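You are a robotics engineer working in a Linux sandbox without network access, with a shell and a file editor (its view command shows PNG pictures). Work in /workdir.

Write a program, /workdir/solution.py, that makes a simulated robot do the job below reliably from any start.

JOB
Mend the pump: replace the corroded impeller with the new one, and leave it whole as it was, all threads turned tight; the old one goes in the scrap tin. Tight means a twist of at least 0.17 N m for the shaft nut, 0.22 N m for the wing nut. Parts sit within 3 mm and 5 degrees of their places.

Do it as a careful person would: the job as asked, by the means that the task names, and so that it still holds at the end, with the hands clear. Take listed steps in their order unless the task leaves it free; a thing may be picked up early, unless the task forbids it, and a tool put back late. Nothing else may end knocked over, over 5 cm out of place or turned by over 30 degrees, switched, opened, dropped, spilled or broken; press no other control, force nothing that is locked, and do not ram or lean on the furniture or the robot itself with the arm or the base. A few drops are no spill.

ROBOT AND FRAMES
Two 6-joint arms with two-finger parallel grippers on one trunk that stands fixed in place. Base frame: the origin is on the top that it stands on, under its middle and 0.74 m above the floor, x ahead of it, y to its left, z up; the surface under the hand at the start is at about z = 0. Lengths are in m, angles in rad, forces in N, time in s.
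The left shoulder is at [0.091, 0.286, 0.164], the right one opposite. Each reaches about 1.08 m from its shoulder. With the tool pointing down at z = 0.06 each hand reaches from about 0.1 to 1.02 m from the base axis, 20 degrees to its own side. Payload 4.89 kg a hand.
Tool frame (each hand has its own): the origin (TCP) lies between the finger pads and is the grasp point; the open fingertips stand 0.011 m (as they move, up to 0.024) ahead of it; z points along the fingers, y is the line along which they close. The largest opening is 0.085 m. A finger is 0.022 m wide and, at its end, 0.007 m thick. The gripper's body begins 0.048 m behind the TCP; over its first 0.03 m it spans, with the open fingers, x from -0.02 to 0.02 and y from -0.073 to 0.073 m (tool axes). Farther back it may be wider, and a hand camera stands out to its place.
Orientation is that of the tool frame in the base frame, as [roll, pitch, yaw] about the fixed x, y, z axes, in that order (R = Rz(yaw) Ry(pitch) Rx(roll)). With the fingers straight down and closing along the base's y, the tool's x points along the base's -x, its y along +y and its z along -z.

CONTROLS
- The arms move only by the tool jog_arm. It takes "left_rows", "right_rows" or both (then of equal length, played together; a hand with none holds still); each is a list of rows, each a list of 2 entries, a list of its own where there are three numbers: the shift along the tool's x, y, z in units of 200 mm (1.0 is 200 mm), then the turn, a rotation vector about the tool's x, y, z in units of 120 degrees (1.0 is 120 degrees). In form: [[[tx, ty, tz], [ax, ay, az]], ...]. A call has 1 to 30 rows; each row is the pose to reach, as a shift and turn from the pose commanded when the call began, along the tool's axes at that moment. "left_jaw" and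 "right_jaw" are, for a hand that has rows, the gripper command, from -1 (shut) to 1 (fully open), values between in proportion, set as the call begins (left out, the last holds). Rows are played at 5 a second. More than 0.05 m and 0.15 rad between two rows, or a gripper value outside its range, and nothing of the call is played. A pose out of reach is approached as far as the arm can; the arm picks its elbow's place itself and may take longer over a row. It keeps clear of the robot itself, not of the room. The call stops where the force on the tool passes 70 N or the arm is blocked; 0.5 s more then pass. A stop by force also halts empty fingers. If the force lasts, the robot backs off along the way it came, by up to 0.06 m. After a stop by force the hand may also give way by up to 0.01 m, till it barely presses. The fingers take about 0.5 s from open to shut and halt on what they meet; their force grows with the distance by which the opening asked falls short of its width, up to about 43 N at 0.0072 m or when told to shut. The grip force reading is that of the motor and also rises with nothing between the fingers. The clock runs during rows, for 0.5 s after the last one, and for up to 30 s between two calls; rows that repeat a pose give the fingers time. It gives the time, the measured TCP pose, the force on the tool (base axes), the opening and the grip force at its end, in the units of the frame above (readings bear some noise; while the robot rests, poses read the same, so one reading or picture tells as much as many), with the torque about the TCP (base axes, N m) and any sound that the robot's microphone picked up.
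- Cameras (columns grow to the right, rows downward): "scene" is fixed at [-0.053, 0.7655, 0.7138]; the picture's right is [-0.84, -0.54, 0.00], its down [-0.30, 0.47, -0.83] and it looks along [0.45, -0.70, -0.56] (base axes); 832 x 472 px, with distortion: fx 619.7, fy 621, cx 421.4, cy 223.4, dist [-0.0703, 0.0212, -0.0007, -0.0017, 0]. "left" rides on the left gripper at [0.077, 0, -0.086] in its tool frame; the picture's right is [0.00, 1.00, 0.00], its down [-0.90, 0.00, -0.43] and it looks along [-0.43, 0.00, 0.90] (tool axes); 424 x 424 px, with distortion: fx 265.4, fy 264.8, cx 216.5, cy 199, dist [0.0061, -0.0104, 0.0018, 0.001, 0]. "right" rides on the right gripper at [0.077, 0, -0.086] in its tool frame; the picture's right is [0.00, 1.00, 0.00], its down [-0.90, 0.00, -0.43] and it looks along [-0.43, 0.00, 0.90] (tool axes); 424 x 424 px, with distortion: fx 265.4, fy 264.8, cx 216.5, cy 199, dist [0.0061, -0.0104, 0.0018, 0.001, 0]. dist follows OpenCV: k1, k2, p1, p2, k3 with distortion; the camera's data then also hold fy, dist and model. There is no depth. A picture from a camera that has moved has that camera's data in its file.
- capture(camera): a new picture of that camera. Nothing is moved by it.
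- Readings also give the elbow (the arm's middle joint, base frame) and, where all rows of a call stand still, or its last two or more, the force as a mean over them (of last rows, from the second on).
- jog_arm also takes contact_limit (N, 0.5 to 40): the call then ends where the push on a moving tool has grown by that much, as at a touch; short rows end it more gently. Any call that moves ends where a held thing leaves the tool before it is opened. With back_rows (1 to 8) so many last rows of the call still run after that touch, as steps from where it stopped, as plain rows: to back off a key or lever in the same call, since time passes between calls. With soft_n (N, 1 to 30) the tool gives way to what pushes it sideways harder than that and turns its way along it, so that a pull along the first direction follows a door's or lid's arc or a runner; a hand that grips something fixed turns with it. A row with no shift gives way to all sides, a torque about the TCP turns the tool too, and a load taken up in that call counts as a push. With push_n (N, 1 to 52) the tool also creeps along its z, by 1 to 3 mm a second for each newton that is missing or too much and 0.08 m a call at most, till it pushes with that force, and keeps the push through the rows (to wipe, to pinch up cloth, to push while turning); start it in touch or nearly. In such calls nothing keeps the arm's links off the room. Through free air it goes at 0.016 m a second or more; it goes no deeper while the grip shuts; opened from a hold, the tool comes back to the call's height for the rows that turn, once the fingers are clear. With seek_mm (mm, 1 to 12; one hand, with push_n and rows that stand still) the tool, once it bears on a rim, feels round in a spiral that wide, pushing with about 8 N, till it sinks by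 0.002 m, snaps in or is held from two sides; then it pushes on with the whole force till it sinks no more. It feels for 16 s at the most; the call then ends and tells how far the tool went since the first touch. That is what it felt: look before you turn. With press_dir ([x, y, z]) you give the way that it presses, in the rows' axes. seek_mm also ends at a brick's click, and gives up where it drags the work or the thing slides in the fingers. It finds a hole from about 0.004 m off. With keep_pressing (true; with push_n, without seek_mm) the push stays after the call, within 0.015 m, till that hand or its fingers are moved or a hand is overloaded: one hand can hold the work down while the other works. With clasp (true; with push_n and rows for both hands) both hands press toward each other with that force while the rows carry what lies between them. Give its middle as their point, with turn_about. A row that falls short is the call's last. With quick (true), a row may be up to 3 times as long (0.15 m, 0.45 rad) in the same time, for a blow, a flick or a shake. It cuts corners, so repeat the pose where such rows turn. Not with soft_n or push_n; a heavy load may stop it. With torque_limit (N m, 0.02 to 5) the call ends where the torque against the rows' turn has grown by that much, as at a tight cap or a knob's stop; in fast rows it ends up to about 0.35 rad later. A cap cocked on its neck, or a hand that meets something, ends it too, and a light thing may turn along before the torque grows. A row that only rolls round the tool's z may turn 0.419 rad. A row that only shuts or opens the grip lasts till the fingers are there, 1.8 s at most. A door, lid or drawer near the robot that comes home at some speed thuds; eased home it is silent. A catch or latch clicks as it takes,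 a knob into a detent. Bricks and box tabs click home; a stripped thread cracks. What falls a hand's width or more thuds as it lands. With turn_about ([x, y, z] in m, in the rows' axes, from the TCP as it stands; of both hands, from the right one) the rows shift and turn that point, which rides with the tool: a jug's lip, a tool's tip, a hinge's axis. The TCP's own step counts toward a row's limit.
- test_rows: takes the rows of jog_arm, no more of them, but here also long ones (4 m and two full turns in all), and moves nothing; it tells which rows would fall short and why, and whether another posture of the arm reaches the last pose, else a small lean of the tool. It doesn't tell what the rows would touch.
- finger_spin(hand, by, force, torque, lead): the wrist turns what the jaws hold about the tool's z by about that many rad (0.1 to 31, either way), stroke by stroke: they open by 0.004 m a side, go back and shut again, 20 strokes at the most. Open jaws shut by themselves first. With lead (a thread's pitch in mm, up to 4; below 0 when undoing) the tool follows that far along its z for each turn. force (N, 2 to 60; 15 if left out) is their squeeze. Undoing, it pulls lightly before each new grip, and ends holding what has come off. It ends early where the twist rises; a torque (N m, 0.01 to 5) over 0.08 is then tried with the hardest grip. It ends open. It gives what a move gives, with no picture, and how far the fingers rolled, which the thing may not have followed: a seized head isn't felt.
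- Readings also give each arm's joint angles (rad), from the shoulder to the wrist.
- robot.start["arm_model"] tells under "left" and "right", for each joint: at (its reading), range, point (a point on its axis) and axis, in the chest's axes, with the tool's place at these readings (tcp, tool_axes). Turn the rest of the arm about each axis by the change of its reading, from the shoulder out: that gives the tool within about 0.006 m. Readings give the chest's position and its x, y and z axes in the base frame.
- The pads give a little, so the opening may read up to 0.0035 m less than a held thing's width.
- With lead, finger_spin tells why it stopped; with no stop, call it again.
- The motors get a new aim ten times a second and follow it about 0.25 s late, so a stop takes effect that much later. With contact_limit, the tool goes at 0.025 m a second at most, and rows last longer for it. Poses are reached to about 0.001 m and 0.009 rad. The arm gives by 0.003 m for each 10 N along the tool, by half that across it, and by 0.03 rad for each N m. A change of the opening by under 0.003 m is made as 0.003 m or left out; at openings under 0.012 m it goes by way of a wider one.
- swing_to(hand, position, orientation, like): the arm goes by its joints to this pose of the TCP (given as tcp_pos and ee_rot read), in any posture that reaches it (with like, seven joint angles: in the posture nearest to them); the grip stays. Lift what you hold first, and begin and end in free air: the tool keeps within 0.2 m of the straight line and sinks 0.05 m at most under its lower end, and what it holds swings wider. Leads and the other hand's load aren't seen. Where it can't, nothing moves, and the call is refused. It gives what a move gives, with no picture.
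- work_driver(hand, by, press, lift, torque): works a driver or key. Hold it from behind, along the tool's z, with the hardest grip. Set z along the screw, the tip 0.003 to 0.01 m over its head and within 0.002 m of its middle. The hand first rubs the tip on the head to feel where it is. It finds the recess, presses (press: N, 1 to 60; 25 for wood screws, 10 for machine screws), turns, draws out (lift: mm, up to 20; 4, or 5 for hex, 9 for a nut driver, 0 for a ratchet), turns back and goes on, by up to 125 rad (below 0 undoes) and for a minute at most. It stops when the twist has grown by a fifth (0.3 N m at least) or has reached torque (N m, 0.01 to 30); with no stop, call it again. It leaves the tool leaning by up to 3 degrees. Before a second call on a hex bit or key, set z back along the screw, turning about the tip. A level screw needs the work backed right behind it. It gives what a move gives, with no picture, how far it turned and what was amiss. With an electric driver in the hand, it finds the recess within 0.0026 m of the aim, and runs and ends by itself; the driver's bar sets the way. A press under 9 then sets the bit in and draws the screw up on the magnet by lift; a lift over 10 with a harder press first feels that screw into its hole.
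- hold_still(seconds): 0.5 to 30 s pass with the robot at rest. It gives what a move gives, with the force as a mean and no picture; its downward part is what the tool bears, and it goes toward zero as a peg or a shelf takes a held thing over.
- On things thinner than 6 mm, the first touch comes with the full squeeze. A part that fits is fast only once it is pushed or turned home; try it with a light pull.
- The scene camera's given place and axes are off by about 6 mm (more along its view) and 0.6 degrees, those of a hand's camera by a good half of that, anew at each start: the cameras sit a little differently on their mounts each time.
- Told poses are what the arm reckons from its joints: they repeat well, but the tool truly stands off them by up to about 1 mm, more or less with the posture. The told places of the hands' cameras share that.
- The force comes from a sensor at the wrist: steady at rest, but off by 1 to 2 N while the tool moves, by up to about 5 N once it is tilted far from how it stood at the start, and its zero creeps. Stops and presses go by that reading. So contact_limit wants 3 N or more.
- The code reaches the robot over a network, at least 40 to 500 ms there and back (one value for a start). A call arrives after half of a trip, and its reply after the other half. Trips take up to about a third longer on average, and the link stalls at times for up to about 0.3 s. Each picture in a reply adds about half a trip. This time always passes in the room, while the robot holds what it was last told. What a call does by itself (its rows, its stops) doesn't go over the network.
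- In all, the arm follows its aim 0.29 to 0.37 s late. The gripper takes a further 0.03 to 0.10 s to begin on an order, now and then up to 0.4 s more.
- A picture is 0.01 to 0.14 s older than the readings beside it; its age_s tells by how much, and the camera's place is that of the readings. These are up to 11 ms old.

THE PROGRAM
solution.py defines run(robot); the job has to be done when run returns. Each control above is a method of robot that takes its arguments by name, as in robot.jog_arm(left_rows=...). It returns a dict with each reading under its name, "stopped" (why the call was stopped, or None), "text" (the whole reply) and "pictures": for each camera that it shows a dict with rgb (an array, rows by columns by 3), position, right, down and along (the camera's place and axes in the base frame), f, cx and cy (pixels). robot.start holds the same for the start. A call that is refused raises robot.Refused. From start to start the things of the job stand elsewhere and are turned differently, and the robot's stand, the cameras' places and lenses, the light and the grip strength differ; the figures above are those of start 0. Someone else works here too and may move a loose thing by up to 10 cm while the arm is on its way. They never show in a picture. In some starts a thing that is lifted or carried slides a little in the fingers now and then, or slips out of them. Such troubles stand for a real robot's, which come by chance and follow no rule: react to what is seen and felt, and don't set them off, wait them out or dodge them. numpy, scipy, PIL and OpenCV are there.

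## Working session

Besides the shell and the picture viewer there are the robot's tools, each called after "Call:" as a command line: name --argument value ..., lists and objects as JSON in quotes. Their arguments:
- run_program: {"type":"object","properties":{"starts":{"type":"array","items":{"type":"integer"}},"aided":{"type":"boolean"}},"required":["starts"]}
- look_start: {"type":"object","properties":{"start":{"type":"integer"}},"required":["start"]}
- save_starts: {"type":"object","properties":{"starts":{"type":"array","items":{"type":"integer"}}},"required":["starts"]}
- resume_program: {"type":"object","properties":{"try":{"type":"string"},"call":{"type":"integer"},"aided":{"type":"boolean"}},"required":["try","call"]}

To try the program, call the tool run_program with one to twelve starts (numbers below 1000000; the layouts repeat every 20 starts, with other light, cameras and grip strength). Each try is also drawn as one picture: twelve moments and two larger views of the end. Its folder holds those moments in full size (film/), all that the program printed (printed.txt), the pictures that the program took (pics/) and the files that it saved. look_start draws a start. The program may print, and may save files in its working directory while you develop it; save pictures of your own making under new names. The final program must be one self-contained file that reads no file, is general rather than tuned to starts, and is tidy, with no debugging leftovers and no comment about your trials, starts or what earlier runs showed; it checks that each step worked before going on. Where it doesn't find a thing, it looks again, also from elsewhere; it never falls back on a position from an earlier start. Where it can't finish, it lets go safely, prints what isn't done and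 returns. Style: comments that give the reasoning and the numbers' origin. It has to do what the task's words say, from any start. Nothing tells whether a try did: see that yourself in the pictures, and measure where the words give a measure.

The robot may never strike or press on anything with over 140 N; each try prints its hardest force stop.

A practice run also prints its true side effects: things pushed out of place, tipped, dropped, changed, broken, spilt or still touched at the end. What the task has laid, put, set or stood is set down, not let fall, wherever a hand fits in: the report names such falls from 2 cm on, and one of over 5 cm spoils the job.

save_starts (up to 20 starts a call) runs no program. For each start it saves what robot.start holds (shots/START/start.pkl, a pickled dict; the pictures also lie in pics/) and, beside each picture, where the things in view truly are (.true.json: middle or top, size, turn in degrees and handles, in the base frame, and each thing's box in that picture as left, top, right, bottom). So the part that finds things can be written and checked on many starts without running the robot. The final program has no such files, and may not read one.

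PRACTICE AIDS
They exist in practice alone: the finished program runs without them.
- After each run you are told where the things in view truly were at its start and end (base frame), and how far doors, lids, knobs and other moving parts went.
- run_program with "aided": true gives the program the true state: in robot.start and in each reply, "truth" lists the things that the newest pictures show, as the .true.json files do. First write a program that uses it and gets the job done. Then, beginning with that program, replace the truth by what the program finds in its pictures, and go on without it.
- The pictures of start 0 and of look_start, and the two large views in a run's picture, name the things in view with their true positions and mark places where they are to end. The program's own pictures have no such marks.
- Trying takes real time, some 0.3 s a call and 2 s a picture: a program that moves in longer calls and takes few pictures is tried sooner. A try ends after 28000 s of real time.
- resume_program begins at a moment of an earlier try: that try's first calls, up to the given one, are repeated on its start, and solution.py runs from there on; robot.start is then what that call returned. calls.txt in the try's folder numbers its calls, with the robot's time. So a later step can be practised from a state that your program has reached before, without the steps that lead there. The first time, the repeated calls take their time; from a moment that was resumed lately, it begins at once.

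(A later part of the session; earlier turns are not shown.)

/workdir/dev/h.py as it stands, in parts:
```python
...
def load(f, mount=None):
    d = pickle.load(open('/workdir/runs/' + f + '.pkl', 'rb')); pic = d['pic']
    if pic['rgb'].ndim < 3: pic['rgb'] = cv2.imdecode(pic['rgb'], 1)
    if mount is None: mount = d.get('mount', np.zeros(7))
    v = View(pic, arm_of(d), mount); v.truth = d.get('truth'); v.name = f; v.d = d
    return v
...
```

View /workdir/runs/022_start1/film.png

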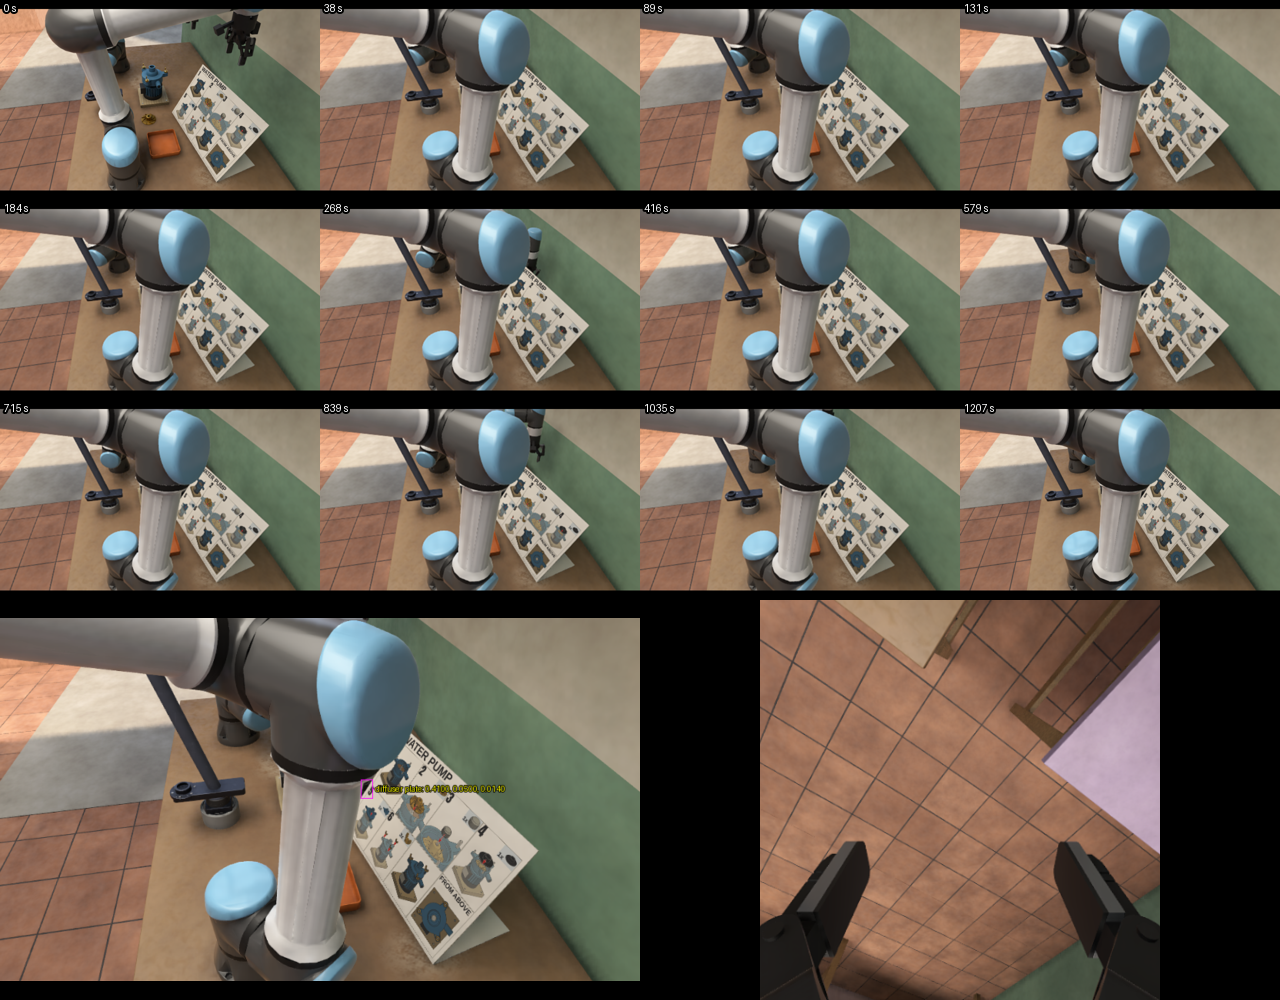

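```bash
cd /workdir; cat dev/tape.py; cat dev/prep.py; python - <<'E'
import pickle
def tape(p):
    out=[]
    with open(p,'rb') as f:
        while True:
            try: out.append(pickle.load(f))
            except EOFError: return out
t=tape('/workdir/runs/022_start13/tape.pkl')
for n in (1049,1050,1051):
    r=t[n][1]; print(r['left_joint angles'], r['left_elbow'], r['left_tcp_pos'])
print([l for l in t[1051][1]['text'].split('\n') if 'leant' in l])
print([(x['name'],x.get('centre'),x.get('size')) for x in t[1051][1]['truth']])
print(t[0][1]['arm_model']['left'])
E
```

```text
import pickle, sys, numpy as np
from scipy.spatial.transform import Rotation
np.set_printoptions(precision=4, suppress=True, linewidth=200)
def tape(run):
    out = []
    with open('/workdir/runs/%s/tape.pkl' % run, 'rb') as fh:
        while True:
            try: out.append(pickle.load(fh))
            except EOFError: return out
def show(run, a, b, name):
    T = tape(run); y0 = None
    for n in range(a, b + 1):
        f, r = T[n]
        if 'left_tcp_pos' not in r: continue
        tcp = np.array(r['left_tcp_pos']); R = Rotation.from_euler('xyz', r['left_ee_rot']).as_matrix(); yaw = np.degrees(np.arctan2(-R[0, 1], R[1, 1]))
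        ts = [t for t in r.get('truth') or [] if t['name'] == name]
        t = min(ts, key=lambda t: np.linalg.norm(np.array(t['centre']) - tcp)) if ts else {}
        print(n, tcp, 'hand %.0f' % yaw, 'part', t.get('yaw'), t.get('centre'), 'tilt', t.get('tilt'), 'F', r['left_ft_force'], 'T', r['left_wrist_torque'], 'w', r['left_gripper_width'], 'S' if r.get('stopped') else '')
if __name__ == '__main__': show(sys.argv[1], int(sys.argv[2]), int(sys.argv[3]), sys.argv[4] if len(sys.argv) > 4 else 'wing nut')
# replays prepare() offline from a run's tape
import sys, os, pickle, glob
exec(open('/workdir/solution.py').read().split('# ======================================================================= development')[0])
np.set_printoptions(precision=3, suppress=True, linewidth=200)
class Tape:
    class Refused(Exception): pass
    def __init__(s, run):
        s.fh = open('/workdir/runs/%s/tape.pkl' % run, 'rb'); s.start = pickle.load(s.fh)[1]
    def __getattr__(s, f):
        def call(**kw):
            g, rep = pickle.load(s.fh); assert g == f
            if f == 'capture': rep['pictures']['left']['rgb'] = cv2.imdecode(rep['pictures']['left']['rgb'], 1)
            s.truth = rep.get('truth'); return rep
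        return call
def prepared(run):
    job = Job(Tape(run)); parts, old, new = job.prepare(); new.seat, new.seat_yaw = old.seat, old.seat_yaw
    return job, parts, old, new
def layouts():
    out = {}
    for d in sorted(glob.glob('/workdir/runs/01[4-8]_start*')): out.setdefault(int(d.split('start')[1]) % 20, d.split('/')[-1])
    return dict(sorted(out.items()))
if __name__ == '__main__':
    ims = []
    for k, run in layouts().items():
        job, parts, old, new = prepared(run)
        berths = [p.berth for p in parts]
        for p in parts: p.place, p.berth = p.berth, None
        old.place = at_height(job.tin.place, 0.004)
        pose, room = job.roomiest(job.grips(new), new)
        up = [g for g in job.grips(new) if g[2] == 0]
        try: spot = job.free_spot(new)
        except GiveUp: spot = None
        print(k, run, 'new', new.place[:2], 'lean %.1f room %.3f upright %.3f' % (pose[2], room, job.roomiest(up, new)[1]), 'spot', spot, 'parts', [round(job.roomiest([g for g in job.grips(p) if g[2] == 0], p)[1], 3) for p in parts], flush=True)
        top = (job.bench.free < 0).sum(-1)
        im = cv2.applyColorMap((top * 17).astype(np.uint8), cv2.COLORMAP_JET); im[top == 0] = 255
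        ok = job.in_reach(job.bench.spots).reshape(105, 130); im[(top == 0) & ~ok] = 200; im[(top == 0) & ok & (job.bench.clearance(job.bench.spots + 0.3 * UP, job.fixtures).reshape(105, 130) <= 0.11)] = (200, 255, 255)
        im = np.ascontiguousarray(cv2.resize(im[::-1, ::-1], None, fx=2.5, fy=2.5, interpolation=cv2.INTER_NEAREST))
        px = lambda p: (int((129.5 - (p[1] + 0.55) / 0.01) * 2.5), int((104.5 - (p[0] + 0.2) / 0.01) * 2.5))
        for t in job.things: cv2.circle(im, px(t.place), int(t.kind.radius * 250), (0, 120, 0) if t in parts else (0, 0, 0), 1)
        cv2.putText(im, str(k), (5, 20), 0, 0.7, (255, 255, 255), 2); ims.append(im)
    ims += [ims[0] * 0] * (-len(ims) % 5)
    cv2.imwrite('/workdir/tmp/m1.png', np.vstack([np.hstack(ims[k:k + 5]) for k in range(0, len(ims), 5)]))
[-0.223, 0.305, 0.0, 1.724, 1.758, 1.028, -2.058] [0.186, 0.4409, 0.5692] [0.624, 0.2823, 0.169]
[0.255, 0.316, 0.0, 2.192, 3.232, 2.168, -2.578] [0.1859, 0.3799, 0.568] [0.614, 0.2781, 0.1688]
[0.229, 0.464, 0.0, 2.204, 3.409, 2.15, -2.595] [0.2439, 0.37, 0.544] [0.6236, 0.2876, 0.1129]
['the left forearm leant on something, up to 61 N']
[('new impeller', [0.329, -0.003, 0.013], [0.076, 0.076, 0.026]), ('diffuser plate', [0.46, 0.229, 0.014], [0.094, 0.094, 0.027]), ('pump cover', [0.365, 0.35, 0.026], [0.15, 0.141, 0.052]), ('shaft nut', [0.6, 0.5, 0.008], [0.025, 0.025, 0.016]), ('wing nut', [0.55, 0.38, 0.011], [0.036, 0.018, 0.022]), ('wing nut', [0.47, 0.48, 0.011], [0.036, 0.018, 0.022]), ('wing nut', [0.637, 0.296, 0.103], [0.036, 0.018, 0.022]), ('scrap tin', None, [0.118, 0.118]), ('leaflet', [0.538, -0.07, 0.133], [0.42, 0.193, 0.265])]
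{'at': [-0.06597, -0.20455, 0.0, 1.58005, 1.37584, 1.57045, -0.06597], 'range': [[-2.96706, 2.96706], [-1.65806, 1.95477], [0.0, 0.0], [0.03491, 2.86234], [-1.15192, 4.76475], [-2.96706, 2.96706], [-3.05433, 3.05433]], 'point': [[0.06, 0.42, 0.0], [0.0691, 0.2823, 0.0], [0.0691, 0.2823, 0.0], [-0.0257, 0.4073, 0.4162], [0.3581, 0.4327, 0.4922], [0.3664, 0.3059, 0.4922], [0.4662, 0.3125, 0.3922]], 'axis': [[0.0, 0.0, -1.0], [-0.0659, 0.9978, 0.0], [0.0, 0.0, 0.0], [-0.0659, 0.9978, 0.0], [0.0659, -0.9978, 0.0], [0.9978, 0.0659, 0.0002], [-0.0002, 0.0003, 1.0]], 'slides': [False, False, False, False, False, False, False], 'tcp': [0.4663, 0.3125, 0.2502], 'tool_axes': [[-1.0, 0.0001, -0.0002], [0.0001, 1.0, -0.0003], [0.0002, -0.0003, -1.0]]}
```

```bash
cd /workdir; wc -l src/*.py; cat build.sh; cat src/a_head.py src/c_parts.py
```

```text
   85 src/a_head.py
  186 src/b_vision.py
  206 src/c_parts.py
   63 src/d_bench.py
  116 src/e_arm.py
  752 src/f_job.py
  111 src/z_debug.py
 1519 total
#!/bin/bash
cd /workdir/src; cat a_head.py c_parts.py b_vision.py d_bench.py e_arm.py f_job.py > ../solution.py
[ "$1" = final ] || cat z_debug.py >> ../solution.py
python -m py_compile ../solution.py && wc -l ../solution.py
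"""Mends the pump with the left arm: wing nuts, cover, diffuser plate and shaft nut come off,
the corroded impeller goes in the scrap tin, the new one goes in, and all is put back tight.

Things are found by matching their edges in the hand camera's pictures; every seat, thread
and twist is checked by feel. Lengths are in m, angles in rad, forces in N.
"""
from dataclasses import dataclass
from typing import NamedTuple

import cv2
import numpy as np
from scipy.ndimage import distance_transform_edt, map_coordinates
from scipy.spatial.transform import Rotation

PI = np.pi
UP = np.array([0.0, 0.0, 1.0])
FULLY_OPEN = 0.085
WRIST = 0.242  # from the TCP back to the wrist's middle


class GiveUp(Exception):
    """The job cannot be carried on."""


class Setback(Exception):
    """A step went wrong, and is worth another go."""


# ---------------------------------------------------------------------------------- geometry

def rot(vector):
    return Rotation.from_rotvec(vector).as_matrix()


def rot_z(angle):
    return rot(angle * UP)


def hand_axes(yaw, lean=0.0):
    """The tool's axes with the fingers down. The camera is on the side opposite heading(yaw);
    a lean swings the fingertips towards that heading."""
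    return rot_z(yaw) @ rot([0.0, -lean, 0.0]) @ np.diag([-1.0, 1.0, -1.0])


def wrist_of(place, yaw, lean):
    return place - WRIST * hand_axes(yaw, lean)[:, 2]


def heading(angle):
    return np.array([np.cos(angle), np.sin(angle), 0.0])


def yaw_of(axes):
    return np.arctan2(-axes[0, 1], axes[1, 1])


def wrap(angle, period=2 * PI):
    return (angle + period / 2) % period - period / 2


def at_height(point, z):
    return np.array([point[0], point[1], z])


def apart(a, b):
    """Level distance."""
    return np.linalg.norm(np.asarray(a)[..., :2] - np.asarray(b)[..., :2], axis=-1)


def inside(places, posts):
    """Whether a foot at these places would be well inside any of the posts (x, y, top, radius)."""
    return np.any([(apart(places, post) < post[3]) & (places[..., 2] < post[2] - 0.006)
                   for post in posts], 0)


def unit(vectors):
    return vectors / np.linalg.norm(vectors, axis=-1, keepdims=True)


def fingertip(opening):
    """How far the fingertips stand ahead of the TCP: they swing on links of 57.5 mm,
    from 11 mm when open to 24 mm when shut."""
    return np.sqrt(0.0575 ** 2 - (opening / 2 - 0.0055) ** 2) - 0.033


# ------------------------------------------------------------------------------------- parts

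def ring(radius, z, count, faces=(90, 0), outline=False):
    """Samples of a round edge; a row is point, tangent, the normals of the two faces that meet
    there (given as elevations in degrees) and whether it only shows as an outline."""
    out = np.array([heading(a) for a in np.arange(count) * 2 * PI / count])
    normals = [out * np.cos(e) + UP * np.sin(e) for e in np.radians(faces)]
    return np.hstack([out * radius + z * UP, np.cross(UP, out), *normals,
                      np.full((count, 1), outline)])


def line(start, end, count, faces=(UP, UP)):
    """Samples of a straight edge, in rows as those of ring."""
    start, end = np.array(start), np.array(end)
    points = start + (end - start) * (np.arange(count)[:, None] + 0.5) / count
    return np.hstack([points, np.tile([*unit(end - start), *faces[0], *faces[1], 0], (count, 1))])


def shifted(edges, offset):
    return edges + np.r_[offset, np.zeros(10)]


def turned(edges, axes):
    return np.c_[(edges[:, :12].reshape(-1, 3) @ axes.T).reshape(-1, 12), edges[:, 12]]


def spun(edges, angles):
    """Copies of the edges, turned about z."""
    return np.vstack([turned(edges, rot_z(angle)) for angle in angles])


def blade(profile, half):
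    """The edges of a plate that is 2 * half thick along y and has this (x, z) profile."""
    edges = []
    for (x0, z0), (x1, z1) in zip(profile, profile[1:]):
        face = unit(np.array([z0 - z1, 0, x1 - x0]))
        count = round(np.hypot(x1 - x0, z1 - z0) / 0.0015)
        edges += [line((x0, y, z0), (x1, y, z1), count, (face, (0, np.sign(y), 0)))
                  for y in (-half, half)]
        edges.append(line((x1, -half / 2, z1), (x1, half / 2, z1), 2, (face, face)))
    return np.vstack(edges)


THIRDS = (0.0, 2 * PI / 3, -2 * PI / 3)
QUARTERS = (0.0, PI / 2, PI, -PI / 2)
STUD_CIRCLE = 0.074
NO_EDGES = np.zeros((0, 13))
SLACK = 0.014  # fingers that are this much wider than a part clear it, but not yet its neighbours


@dataclass(eq=False)
class Kind:
    """A kind of thing, as measured in close pictures and by touch; heights are over its foot."""
    outline: np.ndarray  # level edges, by which it is searched for
    marks: np.ndarray    # further edges, which tell how it is turned
    period: float        # the turn after which it looks the same; 0 if it is round
    body: list           # upright cylinders (x, y, top, radius) that enclose it
    telling: float = 0.55  # the agreement that tells it from all else at close range
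    grip: float = 0.0    # height of the TCP that holds it
    width: float = 0.0   # what the fingers close on
    seat: float = 0.0    # height of its foot in the pump
    entry: float = 0.0   # how far over the seat its foot meets the studs or the shaft
    fits: float = PI     # the turn after which it sits in the pump as it did
    play: float = 0.0    # how far it can turn on its studs or shaft
    tipped: float = 0.0  # for a nut that has fallen over: by how much,
    standing: object = None  # and its kind when upright

    def __post_init__(self):
        self.edges = np.vstack([self.outline, self.marks])
        self.height = max(top for _, _, top, _ in self.body)
        self.radius = max(np.hypot(x, y) + radius for x, y, _, radius in self.body)
        self.opening = self.width + SLACK


@dataclass(eq=False)
class Thread:
    """How a nut is run along its thread."""
    pitch: float
    stroke: float   # the turn of one stroke
    opening: float  # the opening with which the fingers turn back round the nut
    grip: float     # height of the TCP that runs it down
    start: float    # how far over the seat its foot rests before the thread takes
    tight: float    # the twist that the job asks for, N m
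    enough: float   # the twist that is accepted: readings are off by 0.05, and a nut rubs
    aim: float      # the twist at which turning ends

    @property
    def lead(self):
        """How far one stroke takes the nut."""
        return self.pitch * self.stroke / (2 * PI)


WING = [(0.0067, 0.010), (0.0108, 0.022), (0.0153, 0.022), (0.018, 0.0183), (0.018, 0.0123),
        (0.0135, 0.005), (0.0088, 0.002)]
WING_NUT = Kind(  # shiny and small, so that only half of its edges ever show
    np.vstack([ring(0.0088, 0.009, 24), ring(0.0042, 0.009, 14, (90, 180))]),
    spun(blade(WING[:5], 0.002), (0, PI)),
    period=PI, body=[(0, 0, 0.022, 0.009), (0.013, 0, 0.022, 0.005), (-0.013, 0, 0.022, 0.005)],
    telling=0.28, grip=0.0255, width=0.018, seat=0.163, entry=0.012)
COVER = Kind(
    np.vstack([ring(0.0118, 0.052, 36, (90, 180)), ring(0.017, 0.052, 30),
               ring(0.056, 0.007, 60, (70, 0), True)]),
    spun(shifted(np.vstack([ring(0.00435, 0.0078, 16, (90, 180)),
                            ring(0.0105, 0.0078, 24)[np.r_[0:7, 18:24]]]),
                 (STUD_CIRCLE, 0, 0)), THIRDS),
    period=2 * PI / 3,
    body=[(0, 0, 0.052, 0.03), (0, 0, 0.02, 0.056),
          *[(*0.069 * heading(third)[:2], 0.008, 0.016) for third in THIRDS]],
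    grip=0.058, width=0.034, seat=0.155, entry=0.020, fits=2 * PI, play=0.008)
DIFFUSER = Kind(
    np.vstack([ring(0.047, 0.0057, 60, (80, 0), True), ring(0.047, 0.0, 60, (-90, 0), True),
               ring(0.0211, 0.0267, 30), ring(0.01585, 0.0267, 30, (90, 180))]),
    NO_EDGES,
    period=0.0, body=[(0, 0, 0.027, 0.021), (0, 0, 0.008, 0.047)],
    telling=0.65, grip=0.033, width=0.042, seat=0.1485, entry=0.025, fits=2 * PI)
SHAFT_NUT = Kind(  # its sides mirror the bench; only the dome's shoulder shows
    np.vstack([ring(0.01225, 0.0108, 36, (30, 0)), ring(0.0115, 0.0124, 36, (30, 50), True)]),
    NO_EDGES,
    period=0.0, body=[(0, 0, 0.016, 0.0125)],
    telling=0.65, grip=0.0265, width=0.0245, seat=0.157, entry=0.010)
IMPELLER = Kind(
    np.vstack([ring(0.0379, 0.003, 60, (80, 0)), ring(0.0129, 0.0255, 30)]),
    spun(line((0.0048, -0.0034, 0.0255), (0.0048, 0.0034, 0.0255), 6), QUARTERS),
    period=PI / 2, body=[(0, 0, 0.026, 0.013), (0, 0, 0.014, 0.038)],
    telling=0.6, grip=0.039, width=0.026, seat=0.131, entry=0.036, fits=PI / 2, play=0.06)
TIN = Kind(
    spun(np.vstack([line((x, -0.05, 0.031), (x, 0.05, 0.031), 12) for x in (0.0615, 0.0653)]),
         QUARTERS),
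    NO_EDGES,
    period=PI / 2,
    body=[(0, 0, 0.031, 0.066),
          *[(*0.057 * heading(PI / 4 + quarter)[:2], 0.031, 0.03) for quarter in QUARTERS]],
    telling=0.35)
TIN_FLOOR = 0.004

# A wing nut is carried by its hub, which keeps it upright, but run down by its wings' faces.
THREADS = {WING_NUT: Thread(pitch=0.00125, stroke=PI, opening=0.046, grip=0.0375, start=0.0078,
                            tight=0.22, enough=0.5, aim=0.65),
           SHAFT_NUT: Thread(pitch=0.001, stroke=4.5, opening=0.038, grip=0.0265, start=0.0064,
                             tight=0.17, enough=0.24, aim=0.45)}


def fallen(nut, edges, degrees, pinch, width, period, telling, lift=0.0):
    """A nut that has tipped over, so that its base faces along x. Its place is under the point,
    pinch up its axis, where the fingers take it with their tips a millimetre over the bench."""
    edges = turned(shifted(edges, -pinch * UP), rot([0.0, -np.radians(degrees), 0.0]))
    edges = shifted(edges, (lift - edges[:, 2].min()) * UP)
    facing_up = edges[:, [8, 11]].max(1) > -0.3
    return Kind(edges[facing_up], NO_EDGES, period, [(0, 0, edges[:, 2].max(), width / 2)], telling,
                fingertip(width) + 0.001, width, tipped=np.radians(degrees), standing=nut)


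# The ways in which a nut comes to rest. On its side the shaft nut shows only its knurl, which
# looks the same from either end.
WINGS = np.vstack([ring(0.0088, 0.009, 24), ring(0.0088, 0.0, 24, (-90, 0)),
                   ring(0.0036, 0.0, 14, (-90, 180)), spun(blade(WING, 0.002), (PI / 2, -PI / 2))])
KNURL = np.vstack([ring(0.01225, 0.0108, 36, (0, 0)), ring(0.01225, 0.0, 36, (0, 0)),
                   spun(line((0.012, 0, 0.001), (0.012, 0, 0.01), 3, [(1, 0, 0)] * 2),
                        np.arange(24) * PI / 12)])
BASE = np.vstack([ring(0.01225, 0.0, 36, (-90, -90)), ring(0.0031, 0.0, 36, (-90, -90))])
FALLEN = [fallen(WING_NUT, WINGS, 90, 0.015, 0.036, 2 * PI, 0.39),
          fallen(WING_NUT, WINGS, 118, 0.015, 0.036, 2 * PI, 0.39),
          fallen(SHAFT_NUT, KNURL, 90, 0.0054, 0.0245, PI, 0.45),
          fallen(SHAFT_NUT, BASE, 180, 0.0054, 0.0245, 0.0, 0.52, lift=0.015)]

# The closed pump shows its cover and, round it, the nuts' hubs and the studs' ends.
STUDS = spun(shifted(np.vstack([ring(0.0088, 0.0168, 24), ring(0.00285, 0.0198, 12)]),
                     (STUD_CIRCLE, 0, 0)), THIRDS)


@dataclass(eq=False)
class Thing:
    """One thing of the job: where its foot is now, and where it sits in the pump."""
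    name: str
    kind: Kind
    place: np.ndarray
    yaw: float = 0.0
    seat: np.ndarray = None
    seat_yaw: float = 0.0
    berth: np.ndarray = None  # the place on the bench that is kept free for it
    tilt: tuple = (0.0, 0.0)  # about x and y, if it has come to rest aslant

    @property
    def axes(self):
        return rot([*self.tilt, 0.0]) @ rot_z(self.yaw)

    def over_seat(self, place):
        """Whether at this place it is on its studs or shaft, if not all the way."""
        return (self.seat is not None and apart(place, self.seat) < 0.004
                and place[2] > self.kind.seat - 0.004)

    @property
    def fitted(self):
        return self.over_seat(self.place)

    @property
    def posts(self):
        body = np.array(self.kind.body)
        return np.c_[self.place + body[:, :3] @ rot_z(self.yaw).T, body[:, 3]]

    def width(self, yaw):
        """What fingers at this yaw close on: a wing nut can also be taken by its wings' tips."""
        crosswise = self.kind is WING_NUT and abs(wrap(yaw - self.yaw, PI)) > 1.2
        return 2 * self.kind.radius if crosswise else self.kind.width
```

```bash
cd /workdir; cat src/b_vision.py
```

```text
# ------------------------------------------------------------------------------------ vision

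GRAIN = 3.0  # grey levels a pixel: smaller colour steps are noise or the bench's mottle


def edge_field(image):
    """Colour steps as complex numbers: the angle is twice the step's direction and the size
    nears 1 for any step well above the grain, so that light and exposure do not matter."""
    step = (cv2.Sobel(image, -1, 1, 0) + 1j * cv2.Sobel(image, -1, 0, 1)) / 8
    return (step ** 2).sum(-1) / ((np.abs(step) ** 2).sum(-1) + GRAIN ** 2)


class View:
    """A hand camera's picture, with the tool's pose at that moment."""

    def __init__(self, picture, arm, mount):
        self.rgb = np.asarray(picture["rgb"])
        self.image = cv2.GaussianBlur(self.rgb.astype(np.float32), (0, 0), 0.7)
        self.field = edge_field(self.image)
        self.tcp, self.tool, self.opening = arm.tcp, arm.axes, arm.opening
        self.told_place, self.told_axes = arm.tcp + arm.axes @ arm.eye, arm.axes @ arm.eye_axes
        self.told_focal = np.array([picture["f"], picture["fy"]], float)
        self.middle = np.array([picture["cx"], picture["cy"]], float)
        self.distortion = picture["dist"]
        self.correct(mount)

    def correct(self, mount):
        """Applies the error of the camera's mount: shift (3), turn (3) and zoom."""
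        self.place = self.told_place + self.told_axes @ mount[:3]
        self.axes = self.told_axes @ rot(mount[3:6])
        self.focal = self.told_focal * (1 + mount[6])

    def project(self, points):
        local = (points - self.place) @ self.axes
        flat = np.clip(local[..., :2] / np.maximum(local[..., 2:], 1e-3), -1.5, 1.5)
        x, y = flat[..., 0], flat[..., 1]
        k1, k2, p1, p2, k3 = self.distortion
        r2 = x * x + y * y
        gain = 1 + r2 * (k1 + r2 * (k2 + r2 * k3))
        bent = [x * gain + 2 * p1 * x * y + p2 * (r2 + 2 * x * x),
                y * gain + 2 * p2 * x * y + p1 * (r2 + 2 * y * y)]
        return np.stack(bent, -1) * self.focal + self.middle

    def sees(self, points, pixels):
        """Whether points are in the picture and not behind a finger or the gripper's body."""
        eye = (self.place - self.tcp) @ self.tool
        ray = (points - self.place) @ self.tool
        seen = ((pixels > 4) & (pixels < np.array(self.rgb.shape[1::-1]) - 5)).all(-1)
        for x in (0.0115, 0.0, -0.0115):  # the fingers' near edge, middle and far edge
            share = (x - eye[0]) / np.minimum(ray[..., 0], -1e-6)
            beside = np.abs(eye[1] + share * ray[..., 1]) - self.opening / 2
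            behind = fingertip(self.opening) - eye[2] - share * ray[..., 2]
            finger = (behind > -0.001) & (beside > -0.001) & (beside < 0.009 + behind)
            seen &= ~((share < 1) & (finger | (behind > 0.06)))
        return seen

    def visible(self, edges, axes, place):
        """The samples of a thing's edges that show: their indices, pixels and normals."""
        points = edges[:, :3] @ axes.T + place
        towards = (self.place - points) @ axes
        first, second = ((edges[:, k:k + 3] * towards).sum(1) > 0 for k in (6, 9))
        pixels = self.project(points)
        along = unit(self.project(points + 1e-4 * edges[:, 3:6] @ axes.T) - pixels + 1e-9)
        shows = np.where(edges[:, 12] > 0, first ^ second, first | second)
        shows &= self.sees(points, pixels)
        return np.flatnonzero(shows), pixels[shows], along[shows] @ [[0, 1], [-1, 0]]

    def nearest_steps(self, pixels, normals, reach):
        """Along each normal: the distance to the best colour step in reach, and its size."""
        offsets = np.arange(-reach - 1, reach + 1.01, 0.5)
        along = normals @ [[0, 1], [-1, 0]]
        spots = (pixels[:, None, None] + offsets[:, None, None] * normals[:, None, None]
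                 + np.array([-1, 0, 1])[:, None] * along[:, None, None])
        profile = np.stack([map_coordinates(self.image[..., k], [spots[..., 1], spots[..., 0]],
                                            order=1, mode="nearest").mean(2) for k in range(3)], -1)
        size = np.linalg.norm(profile[:, 2:] - profile[:, :-2], axis=-1)
        left, mid, right, offsets = size[:, :-2], size[:, 1:-1], size[:, 2:], offsets[2:-2]
        peaks = mid * ((mid >= left) & (mid >= right))
        pick = np.argmax(np.sqrt(peaks) * np.exp(-0.5 * (offsets / reach) ** 2), 1)
        left, mid, right, peak = (a[np.arange(len(pick)), pick] for a in (left, mid, right, peaks))
        between = np.clip((left - right) / np.minimum(left - 2 * mid + right, -1e-6), -1, 1)
        return offsets[pick] + 0.25 * between, peak


def agreement(views, edges, axes, place):
    """How well the pictures show these edges at this pose: about 0 by chance, 1 at best."""
    votes = []
    for view in views:
        _, pixels, normals = view.visible(edges, axes, place)
        field = map_coordinates(view.field, pixels.T[::-1], order=1)
        votes.extend((field * (normals @ [1, -1j]) ** 2).real)
    return np.sum(votes) / max(len(votes), 0.3 * len(edges))


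def search(views, edges, centre, half, yaws=(0.0,), coarse=1.0, taken=lambda places: False):
    """The best place and yaw, within half of centre and not taken, of a thing with these roughly
    level edges. The pictures are redrawn as seen from above at each edge's height."""
    cell = coarse * (views[0].place[2] - centre[2]) / views[0].focal[0]
    span, pad = int(half / cell) + 1, int(apart(edges, (0, 0)).max() / cell) + 2
    steps = np.arange(-span - pad, span + pad + 1) * cell
    grid = centre + np.stack([*np.meshgrid(steps, steps), np.zeros((len(steps),) * 2)], -1)
    fields, levels = {}, edges[:, 2] // 0.003
    for level in set(levels):
        z, total, count = edges[levels == level, 2].mean(), 0, 0
        for view in views:
            pixels = view.project(grid + z * UP)
            seen = view.sees(grid + z * UP, pixels)
            plan = cv2.remap(view.image, pixels.astype(np.float32), None, cv2.INTER_LINEAR)
            total, count = total + seen * edge_field(plan), count + seen
        fields[level] = (total / np.maximum(count, min(len(views), 2))).astype(np.complex64)
    places, size = grid[pad:-pad, pad:-pad], 2 * span + 1
    barred, top = taken(places), (-np.inf, centre, 0.0)
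    for yaw in yaws:
        score = -float(len(edges)) * barred
        for edge, level in zip(spun(edges, [yaw]), levels):
            col, row = np.round(edge[:2] / cell).astype(int) + pad
            patch = fields[level][row:row + size, col:col + size]
            score = score - (patch * complex(edge[3], -edge[4]) ** 2).real
        row, col = np.unravel_index(score.argmax(), score.shape)
        if score[row, col] > top[0]:
            top = (score[row, col], places[row, col], yaw)
    return top[1:]


def fit(views, edges, pose, guess, spread, reaches=(3, 2, 1.5, 1.5)):
    """Refines the parameters of pose(x, view) -> (axes, place) till the edges lie on colour
    steps. spread is how far each may be from guess; reaches are search widths in pixels."""
    guess, spread = np.array(guess, float), np.array(spread, float)
    x = guess.copy()
    for reach in reaches:
        slopes, gaps, trust = [np.zeros((0, len(x)))], [], []
        for view in views:
            shown, pixels, normals = view.visible(edges, *pose(x, view))
            if len(shown) == 0:
                continue
            gap, size = view.nearest_steps(pixels, normals, reach)
            columns = []
            for nudge in np.diag(0.01 * spread):
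                axes, place = pose(x + nudge, view)
                moved = view.project(edges[shown, :3] @ axes.T + place)
                columns.append(((moved - pixels) * normals).sum(1) / 0.01)
            slopes.append(np.transpose(columns))
            gaps.extend(gap)
            trust.extend(size ** 2 / (size ** 2 + 4 * GRAIN ** 2))
        slopes, gaps, change = np.vstack(slopes), np.array(gaps), np.zeros(len(x))
        for _ in range(6):  # least squares for 0.5 px of noise, strays weighted down
            weight = np.array(trust) / (1 + ((gaps - slopes @ change) / (0.3 * reach)) ** 2) ** 2
            weighted = slopes.T * weight / 0.5 ** 2
            change = np.linalg.solve(weighted @ slopes + np.eye(len(x)),
                                     weighted @ gaps - (x - guess) / spread)
        x = x + change * spread
    return x


class Match(NamedTuple):
    score: float
    kind: Kind
    place: np.ndarray
    yaw: float
    tilt: np.ndarray

    @property
    def certainty(self):
        return self.score / self.kind.telling


def best(matches):
    return max(matches, key=lambda found: found.certainty)


def match(views, kind, place, yaw, tilt=(0.0, 0.0), rise=0.0, slant=0.0):
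    """Refines a thing's pose; its height and tilt too if they may be off by rise and slant. A free
    tilt always fits a little better, which is taken off the score."""
    def pose(x, _=None):
        return rot([*x[4:], 0.0]) @ rot_z(x[3]), x[:3]

    spread = np.maximum([0.002, 0.002, rise, 0.04, slant, slant], 1e-7)
    x = fit(views, kind.outline, pose, [*place, yaw, *tilt], spread, (4, 3, 2) if rise else (3, 2))
    if len(kind.marks):
        x[3] = max(yaw + np.arange(-0.5, 0.5, 0.02) * kind.period,
                   key=lambda turn: agreement(views, kind.marks, *pose([*x[:3], turn, *x[4:]])))
    x = fit(views, kind.edges, pose, x, spread, (2, 1.5, 1.5))
    return Match(agreement(views, kind.edges, *pose(x)) - 0.3 * slant, kind, x[:3],
                 x[3] if kind.period else yaw, x[4:])
```

```bash
cd /workdir; cat src/d_bench.py
```

```text
# ------------------------------------------------------------------------- room on the bench

def bench_pixels(view):
    """Where a picture shows bare bench: wide, smooth stretches of its brown. The leaflet's paper
    can turn brownish in warm light, but is paler and cut up by print."""
    soft = cv2.GaussianBlur(view.image, (0, 0), 1.0) + 10
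    red, green, blue = np.moveaxis(soft, -1, 0)
    warmth = 1 - blue / red
    brown = (warmth > 0.1) & (red > green) & (green > blue) & (red > 65)
    if brown.any():
        brown &= warmth > 0.6 * np.median(warmth[brown])
    slope = np.hypot(cv2.Sobel(soft, -1, 1, 0), cv2.Sobel(soft, -1, 0, 1)) / (8 * soft)
    plain = (brown & (slope.mean(-1) < 0.035)).astype(np.uint8)
    plain = cv2.morphologyEx(plain, cv2.MORPH_OPEN, np.ones((5, 5), np.uint8))
    _, labels, stats, _ = cv2.connectedComponentsWithStats(plain, connectivity=4)
    return (labels > 0) & (stats[labels, cv2.CC_STAT_AREA] > 3000)


class Bench:
    """How high things stand on the bench. Space through which a picture shows bare bench is
    empty; what is never seen through counts as solid."""

    CELL, LAYER, LAYERS = 0.01, 0.02, 15  # nothing on the bench is taller than these 0.3 m
    CORNER = np.array([-0.2, -0.55, 0.0])

    def __init__(self, views, pump, loose):
        """loose lists things that may be moved, and are therefore left out of the map."""
        cells = np.moveaxis(np.mgrid[:105, :130, :self.LAYERS], 0, -1)
        points = self.CORNER + cells * [self.CELL, self.CELL, self.LAYER]
        empty = np.zeros(cells.shape[:3], bool)
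        for view in views:
            pixels = view.project(points)
            seen = view.sees(points, pixels)
            col, row = np.round(pixels[seen]).astype(int).T
            empty[seen] |= bench_pixels(view)[row, col]
        standing = ~np.maximum.accumulate(empty, -1)
        # Only the pump is seen from enough sides to make out what overhangs, as its spout does.
        # Its body ends under 0.17 m; the parts on it are no fixtures.
        solid = np.where(apart(points, pump) < 0.125, ~empty & (points[..., 2] < 0.17), standing)
        solid = np.maximum.accumulate(solid[..., ::-1], -1)[..., ::-1]
        for thing in loose:
            solid[apart(points, thing.place) < thing.kind.radius + self.CELL] = False
        self.spots = points[:, :, 0].reshape(-1, 3)
        self.free = np.stack([distance_transform_edt(~solid[..., k]) * self.CELL
                              for k in range(self.LAYERS)], -1) - self.CELL / 2

    def gap(self, columns, posts):
        """The least level distance from upright cylinders (x, y, foot, radius; the last axis but
        one lists those of one body) to the map and to posts (x, y, top, radius)."""
        foot = columns[..., 2] - 0.012  # to pass over a thing, leave a finger's breadth
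        layer = np.maximum(foot // self.LAYER, 0)
        cell = np.moveaxis((columns[..., :2] - self.CORNER[:2]) / self.CELL, -1, 0)
        gap = map_coordinates(self.free, [*cell, layer], order=1, mode="nearest")
        gap[layer >= self.LAYERS] = 1.0
        for post in posts:
            gap = np.where(foot < post[2], np.minimum(gap, apart(columns, post) - post[3]), gap)
        return (gap - columns[..., 3]).min(-1)

    def clearance(self, places, posts):
        """The gap round each of the places."""
        return self.gap((places @ np.eye(3, 4))[..., None, :], posts)
```

```bash
cd /workdir; cat src/e_arm.py
```

```text
# ------------------------------------------------------------------------------------ motion

class Arm:
    """Drives one arm to poses given in the base frame. A pose of the hand is a place, a yaw and
    a lean about the line along which the fingers close."""

    def __init__(self, robot, side):
        self.robot, self.side = robot, side
        self.hand = 1 if side == "left" else -1  # the arms are mirror images
        self.base = at_height(robot.start["arm_model"][side]["point"][0], 0.0)
        self.read(robot.start)
        self.take_measured_pose()
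        # The camera is kept in the tool frame, so that eye and hand share one reckoning.
        camera = robot.start["pictures"][side]
        self.eye = (camera["position"] - self.tcp) @ self.axes
        self.eye_axes = self.axes.T @ np.transpose([camera[k] for k in ("right", "down", "along")])

    def read(self, reply):
        self.tcp, angles, self.force, torque, self.joints = (
            np.array(reply[f"{self.side}_{name}"], float)
            for name in ("tcp_pos", "ee_rot", "ft_force", "wrist_torque", "joint angles"))
        self.axes = Rotation.from_euler("xyz", angles).as_matrix()
        self.twist, self.opening = torque[2], reply[f"{self.side}_gripper_width"]

    def take_measured_pose(self):
        """Rows count from the commanded pose (origin), which a stop sets to the measured one. The
        wrist's joint tells which full turn the yaw is in."""
        self.aim, self.origin, self.origin_axes, self.settled = self.tcp, self.tcp, self.axes, 0
        rough = self.hand * (self.joints[6] - self.joints[0])
        self.yaw = rough + wrap(yaw_of(self.axes) - rough)
        lean = np.arcsin(self.axes[:, 2] @ heading(self.yaw))
        self.lean = lean if abs(lean) > 0.03 else 0.0

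    def settle(self):
        """After a stop under load, the origin is known to a millimetre or two only. Readings in
        free air show where it is; their running mean averages out the joints' sticking."""
        self.settled += 1
        self.origin = self.origin + (self.tcp - self.origin) / self.settled
        turn = Rotation.from_matrix(self.axes @ self.origin_axes.T).as_rotvec()
        self.origin_axes = rot(turn / self.settled) @ self.origin_axes

    def polar(self, place):
        offset = place - self.base
        return np.arctan2(offset[..., 1], offset[..., 0]), apart(place, self.base)

    def plane(self, place):
        """The direction of the arm with its wrist over this place, which is also the yaw in the
        middle of the wrist's range. The wrist stands 0.133 m beside the plane of the arm."""
        bearing, radius = self.polar(place)
        return bearing + self.hand * np.arcsin(0.133 / np.maximum(radius, 0.134))

    def path(self, place, yaw, lean, step=0.04, turn=0.14):
        """Poses from the last one on. The wrist swings round the arm's base, so that it never
        passes close to it, nor is the arm turned further than at either end. The default step
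        and turn stay just under what a row may do."""
        start, end = (np.array([*self.polar(wrist_of(*pose)), pose[0][2], *pose[1:]])
                      for pose in ((self.aim, self.yaw, self.lean), (place, yaw, lean)))
        change = end - start
        length = np.linalg.norm(change[:3] * [max(start[1], end[1]), 1, 1])
        length += WRIST * np.hypot(change[3] * max(abs(lean), abs(self.lean)), change[4])
        count = int(max(length / step, np.hypot(*change[3:]) / turn)) + 1
        return [(self.base + radius * heading(bearing) + WRIST * np.sin(lean) * heading(yaw)
                 + z * UP, yaw, lean)
                for bearing, radius, z, yaw, lean in np.linspace(start, end, count + 1)[1:]]

    def rows(self, poses):
        rows, turn = [], np.zeros(3)
        for place, yaw, lean in poses:
            short = Rotation.from_matrix(self.origin_axes.T @ hand_axes(yaw, lean)).as_rotvec()
            long = short - 2 * PI * unit(short + 1e-12)  # the same turn, past half a circle
            turn = min(short, long, key=lambda vector: np.linalg.norm(vector - turn))
            shift = (place - self.origin) @ self.origin_axes
            rows.append([(shift / 0.2).tolist(), (turn / np.radians(120)).tolist()])
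        return {f"{self.side}_rows": rows}

    def play(self, poses, opening=None, **options):
        """Goes through the poses, five a second; returns why it stopped short, or None."""
        if opening is not None:
            options[f"{self.side}_jaw"] = min(2 * opening / FULLY_OPEN - 1, 1.0)
        for first in range(0, len(poses), 30):
            batch = poses[first:first + 30]
            reply = self.robot.jog_arm(**self.rows(batch), **options)
            self.read(reply)
            if reply["stopped"] or "out of reach" in reply["text"]:
                self.take_measured_pose()
                return reply["stopped"] or "a pose is out of reach"
            self.aim, self.yaw, self.lean = batch[-1]
            self.origin, self.origin_axes = self.aim, hand_axes(self.yaw, self.lean)
        return None

    def move(self, place=None, yaw=None, lean=None, step=0.04, turn=0.14, wait=0, **options):
        """Moves the hand, after wait rows for the fingers; what is left out stays as it is.
        Returns whether a contact or torque limit ended the move."""
        now = (self.aim, self.yaw, self.lean)
        goal = [old if new is None else new for old, new in zip(now, (place, yaw, lean))]
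        poses = self.path(*goal, step, turn)
        stop = self.play([now] * wait + poses + poses[-1:], **options)
        if stop and "asked" not in stop:  # only the limits that were asked for are no mishap
            raise Setback(stop)
        return bool(stop)

    def glide(self, *pose, **options):
        """A move that ends in free air."""
        if self.move(*pose, **options):
            raise Setback("the hand met something on its way")
        self.settle()

    def rise(self, height, **options):
        self.glide(self.aim + height * UP, **options)

    def grip(self, opening):
        self.move(wait=1, opening=opening)

    def stroke(self, place, yaw, opening, turn=0.43, **options):
        """Sets the fingers, then rolls the hand; by default as fast as the wrist may."""
        return self.move(place, yaw, turn=turn, wait=2, opening=opening, quick=True, **options)
```

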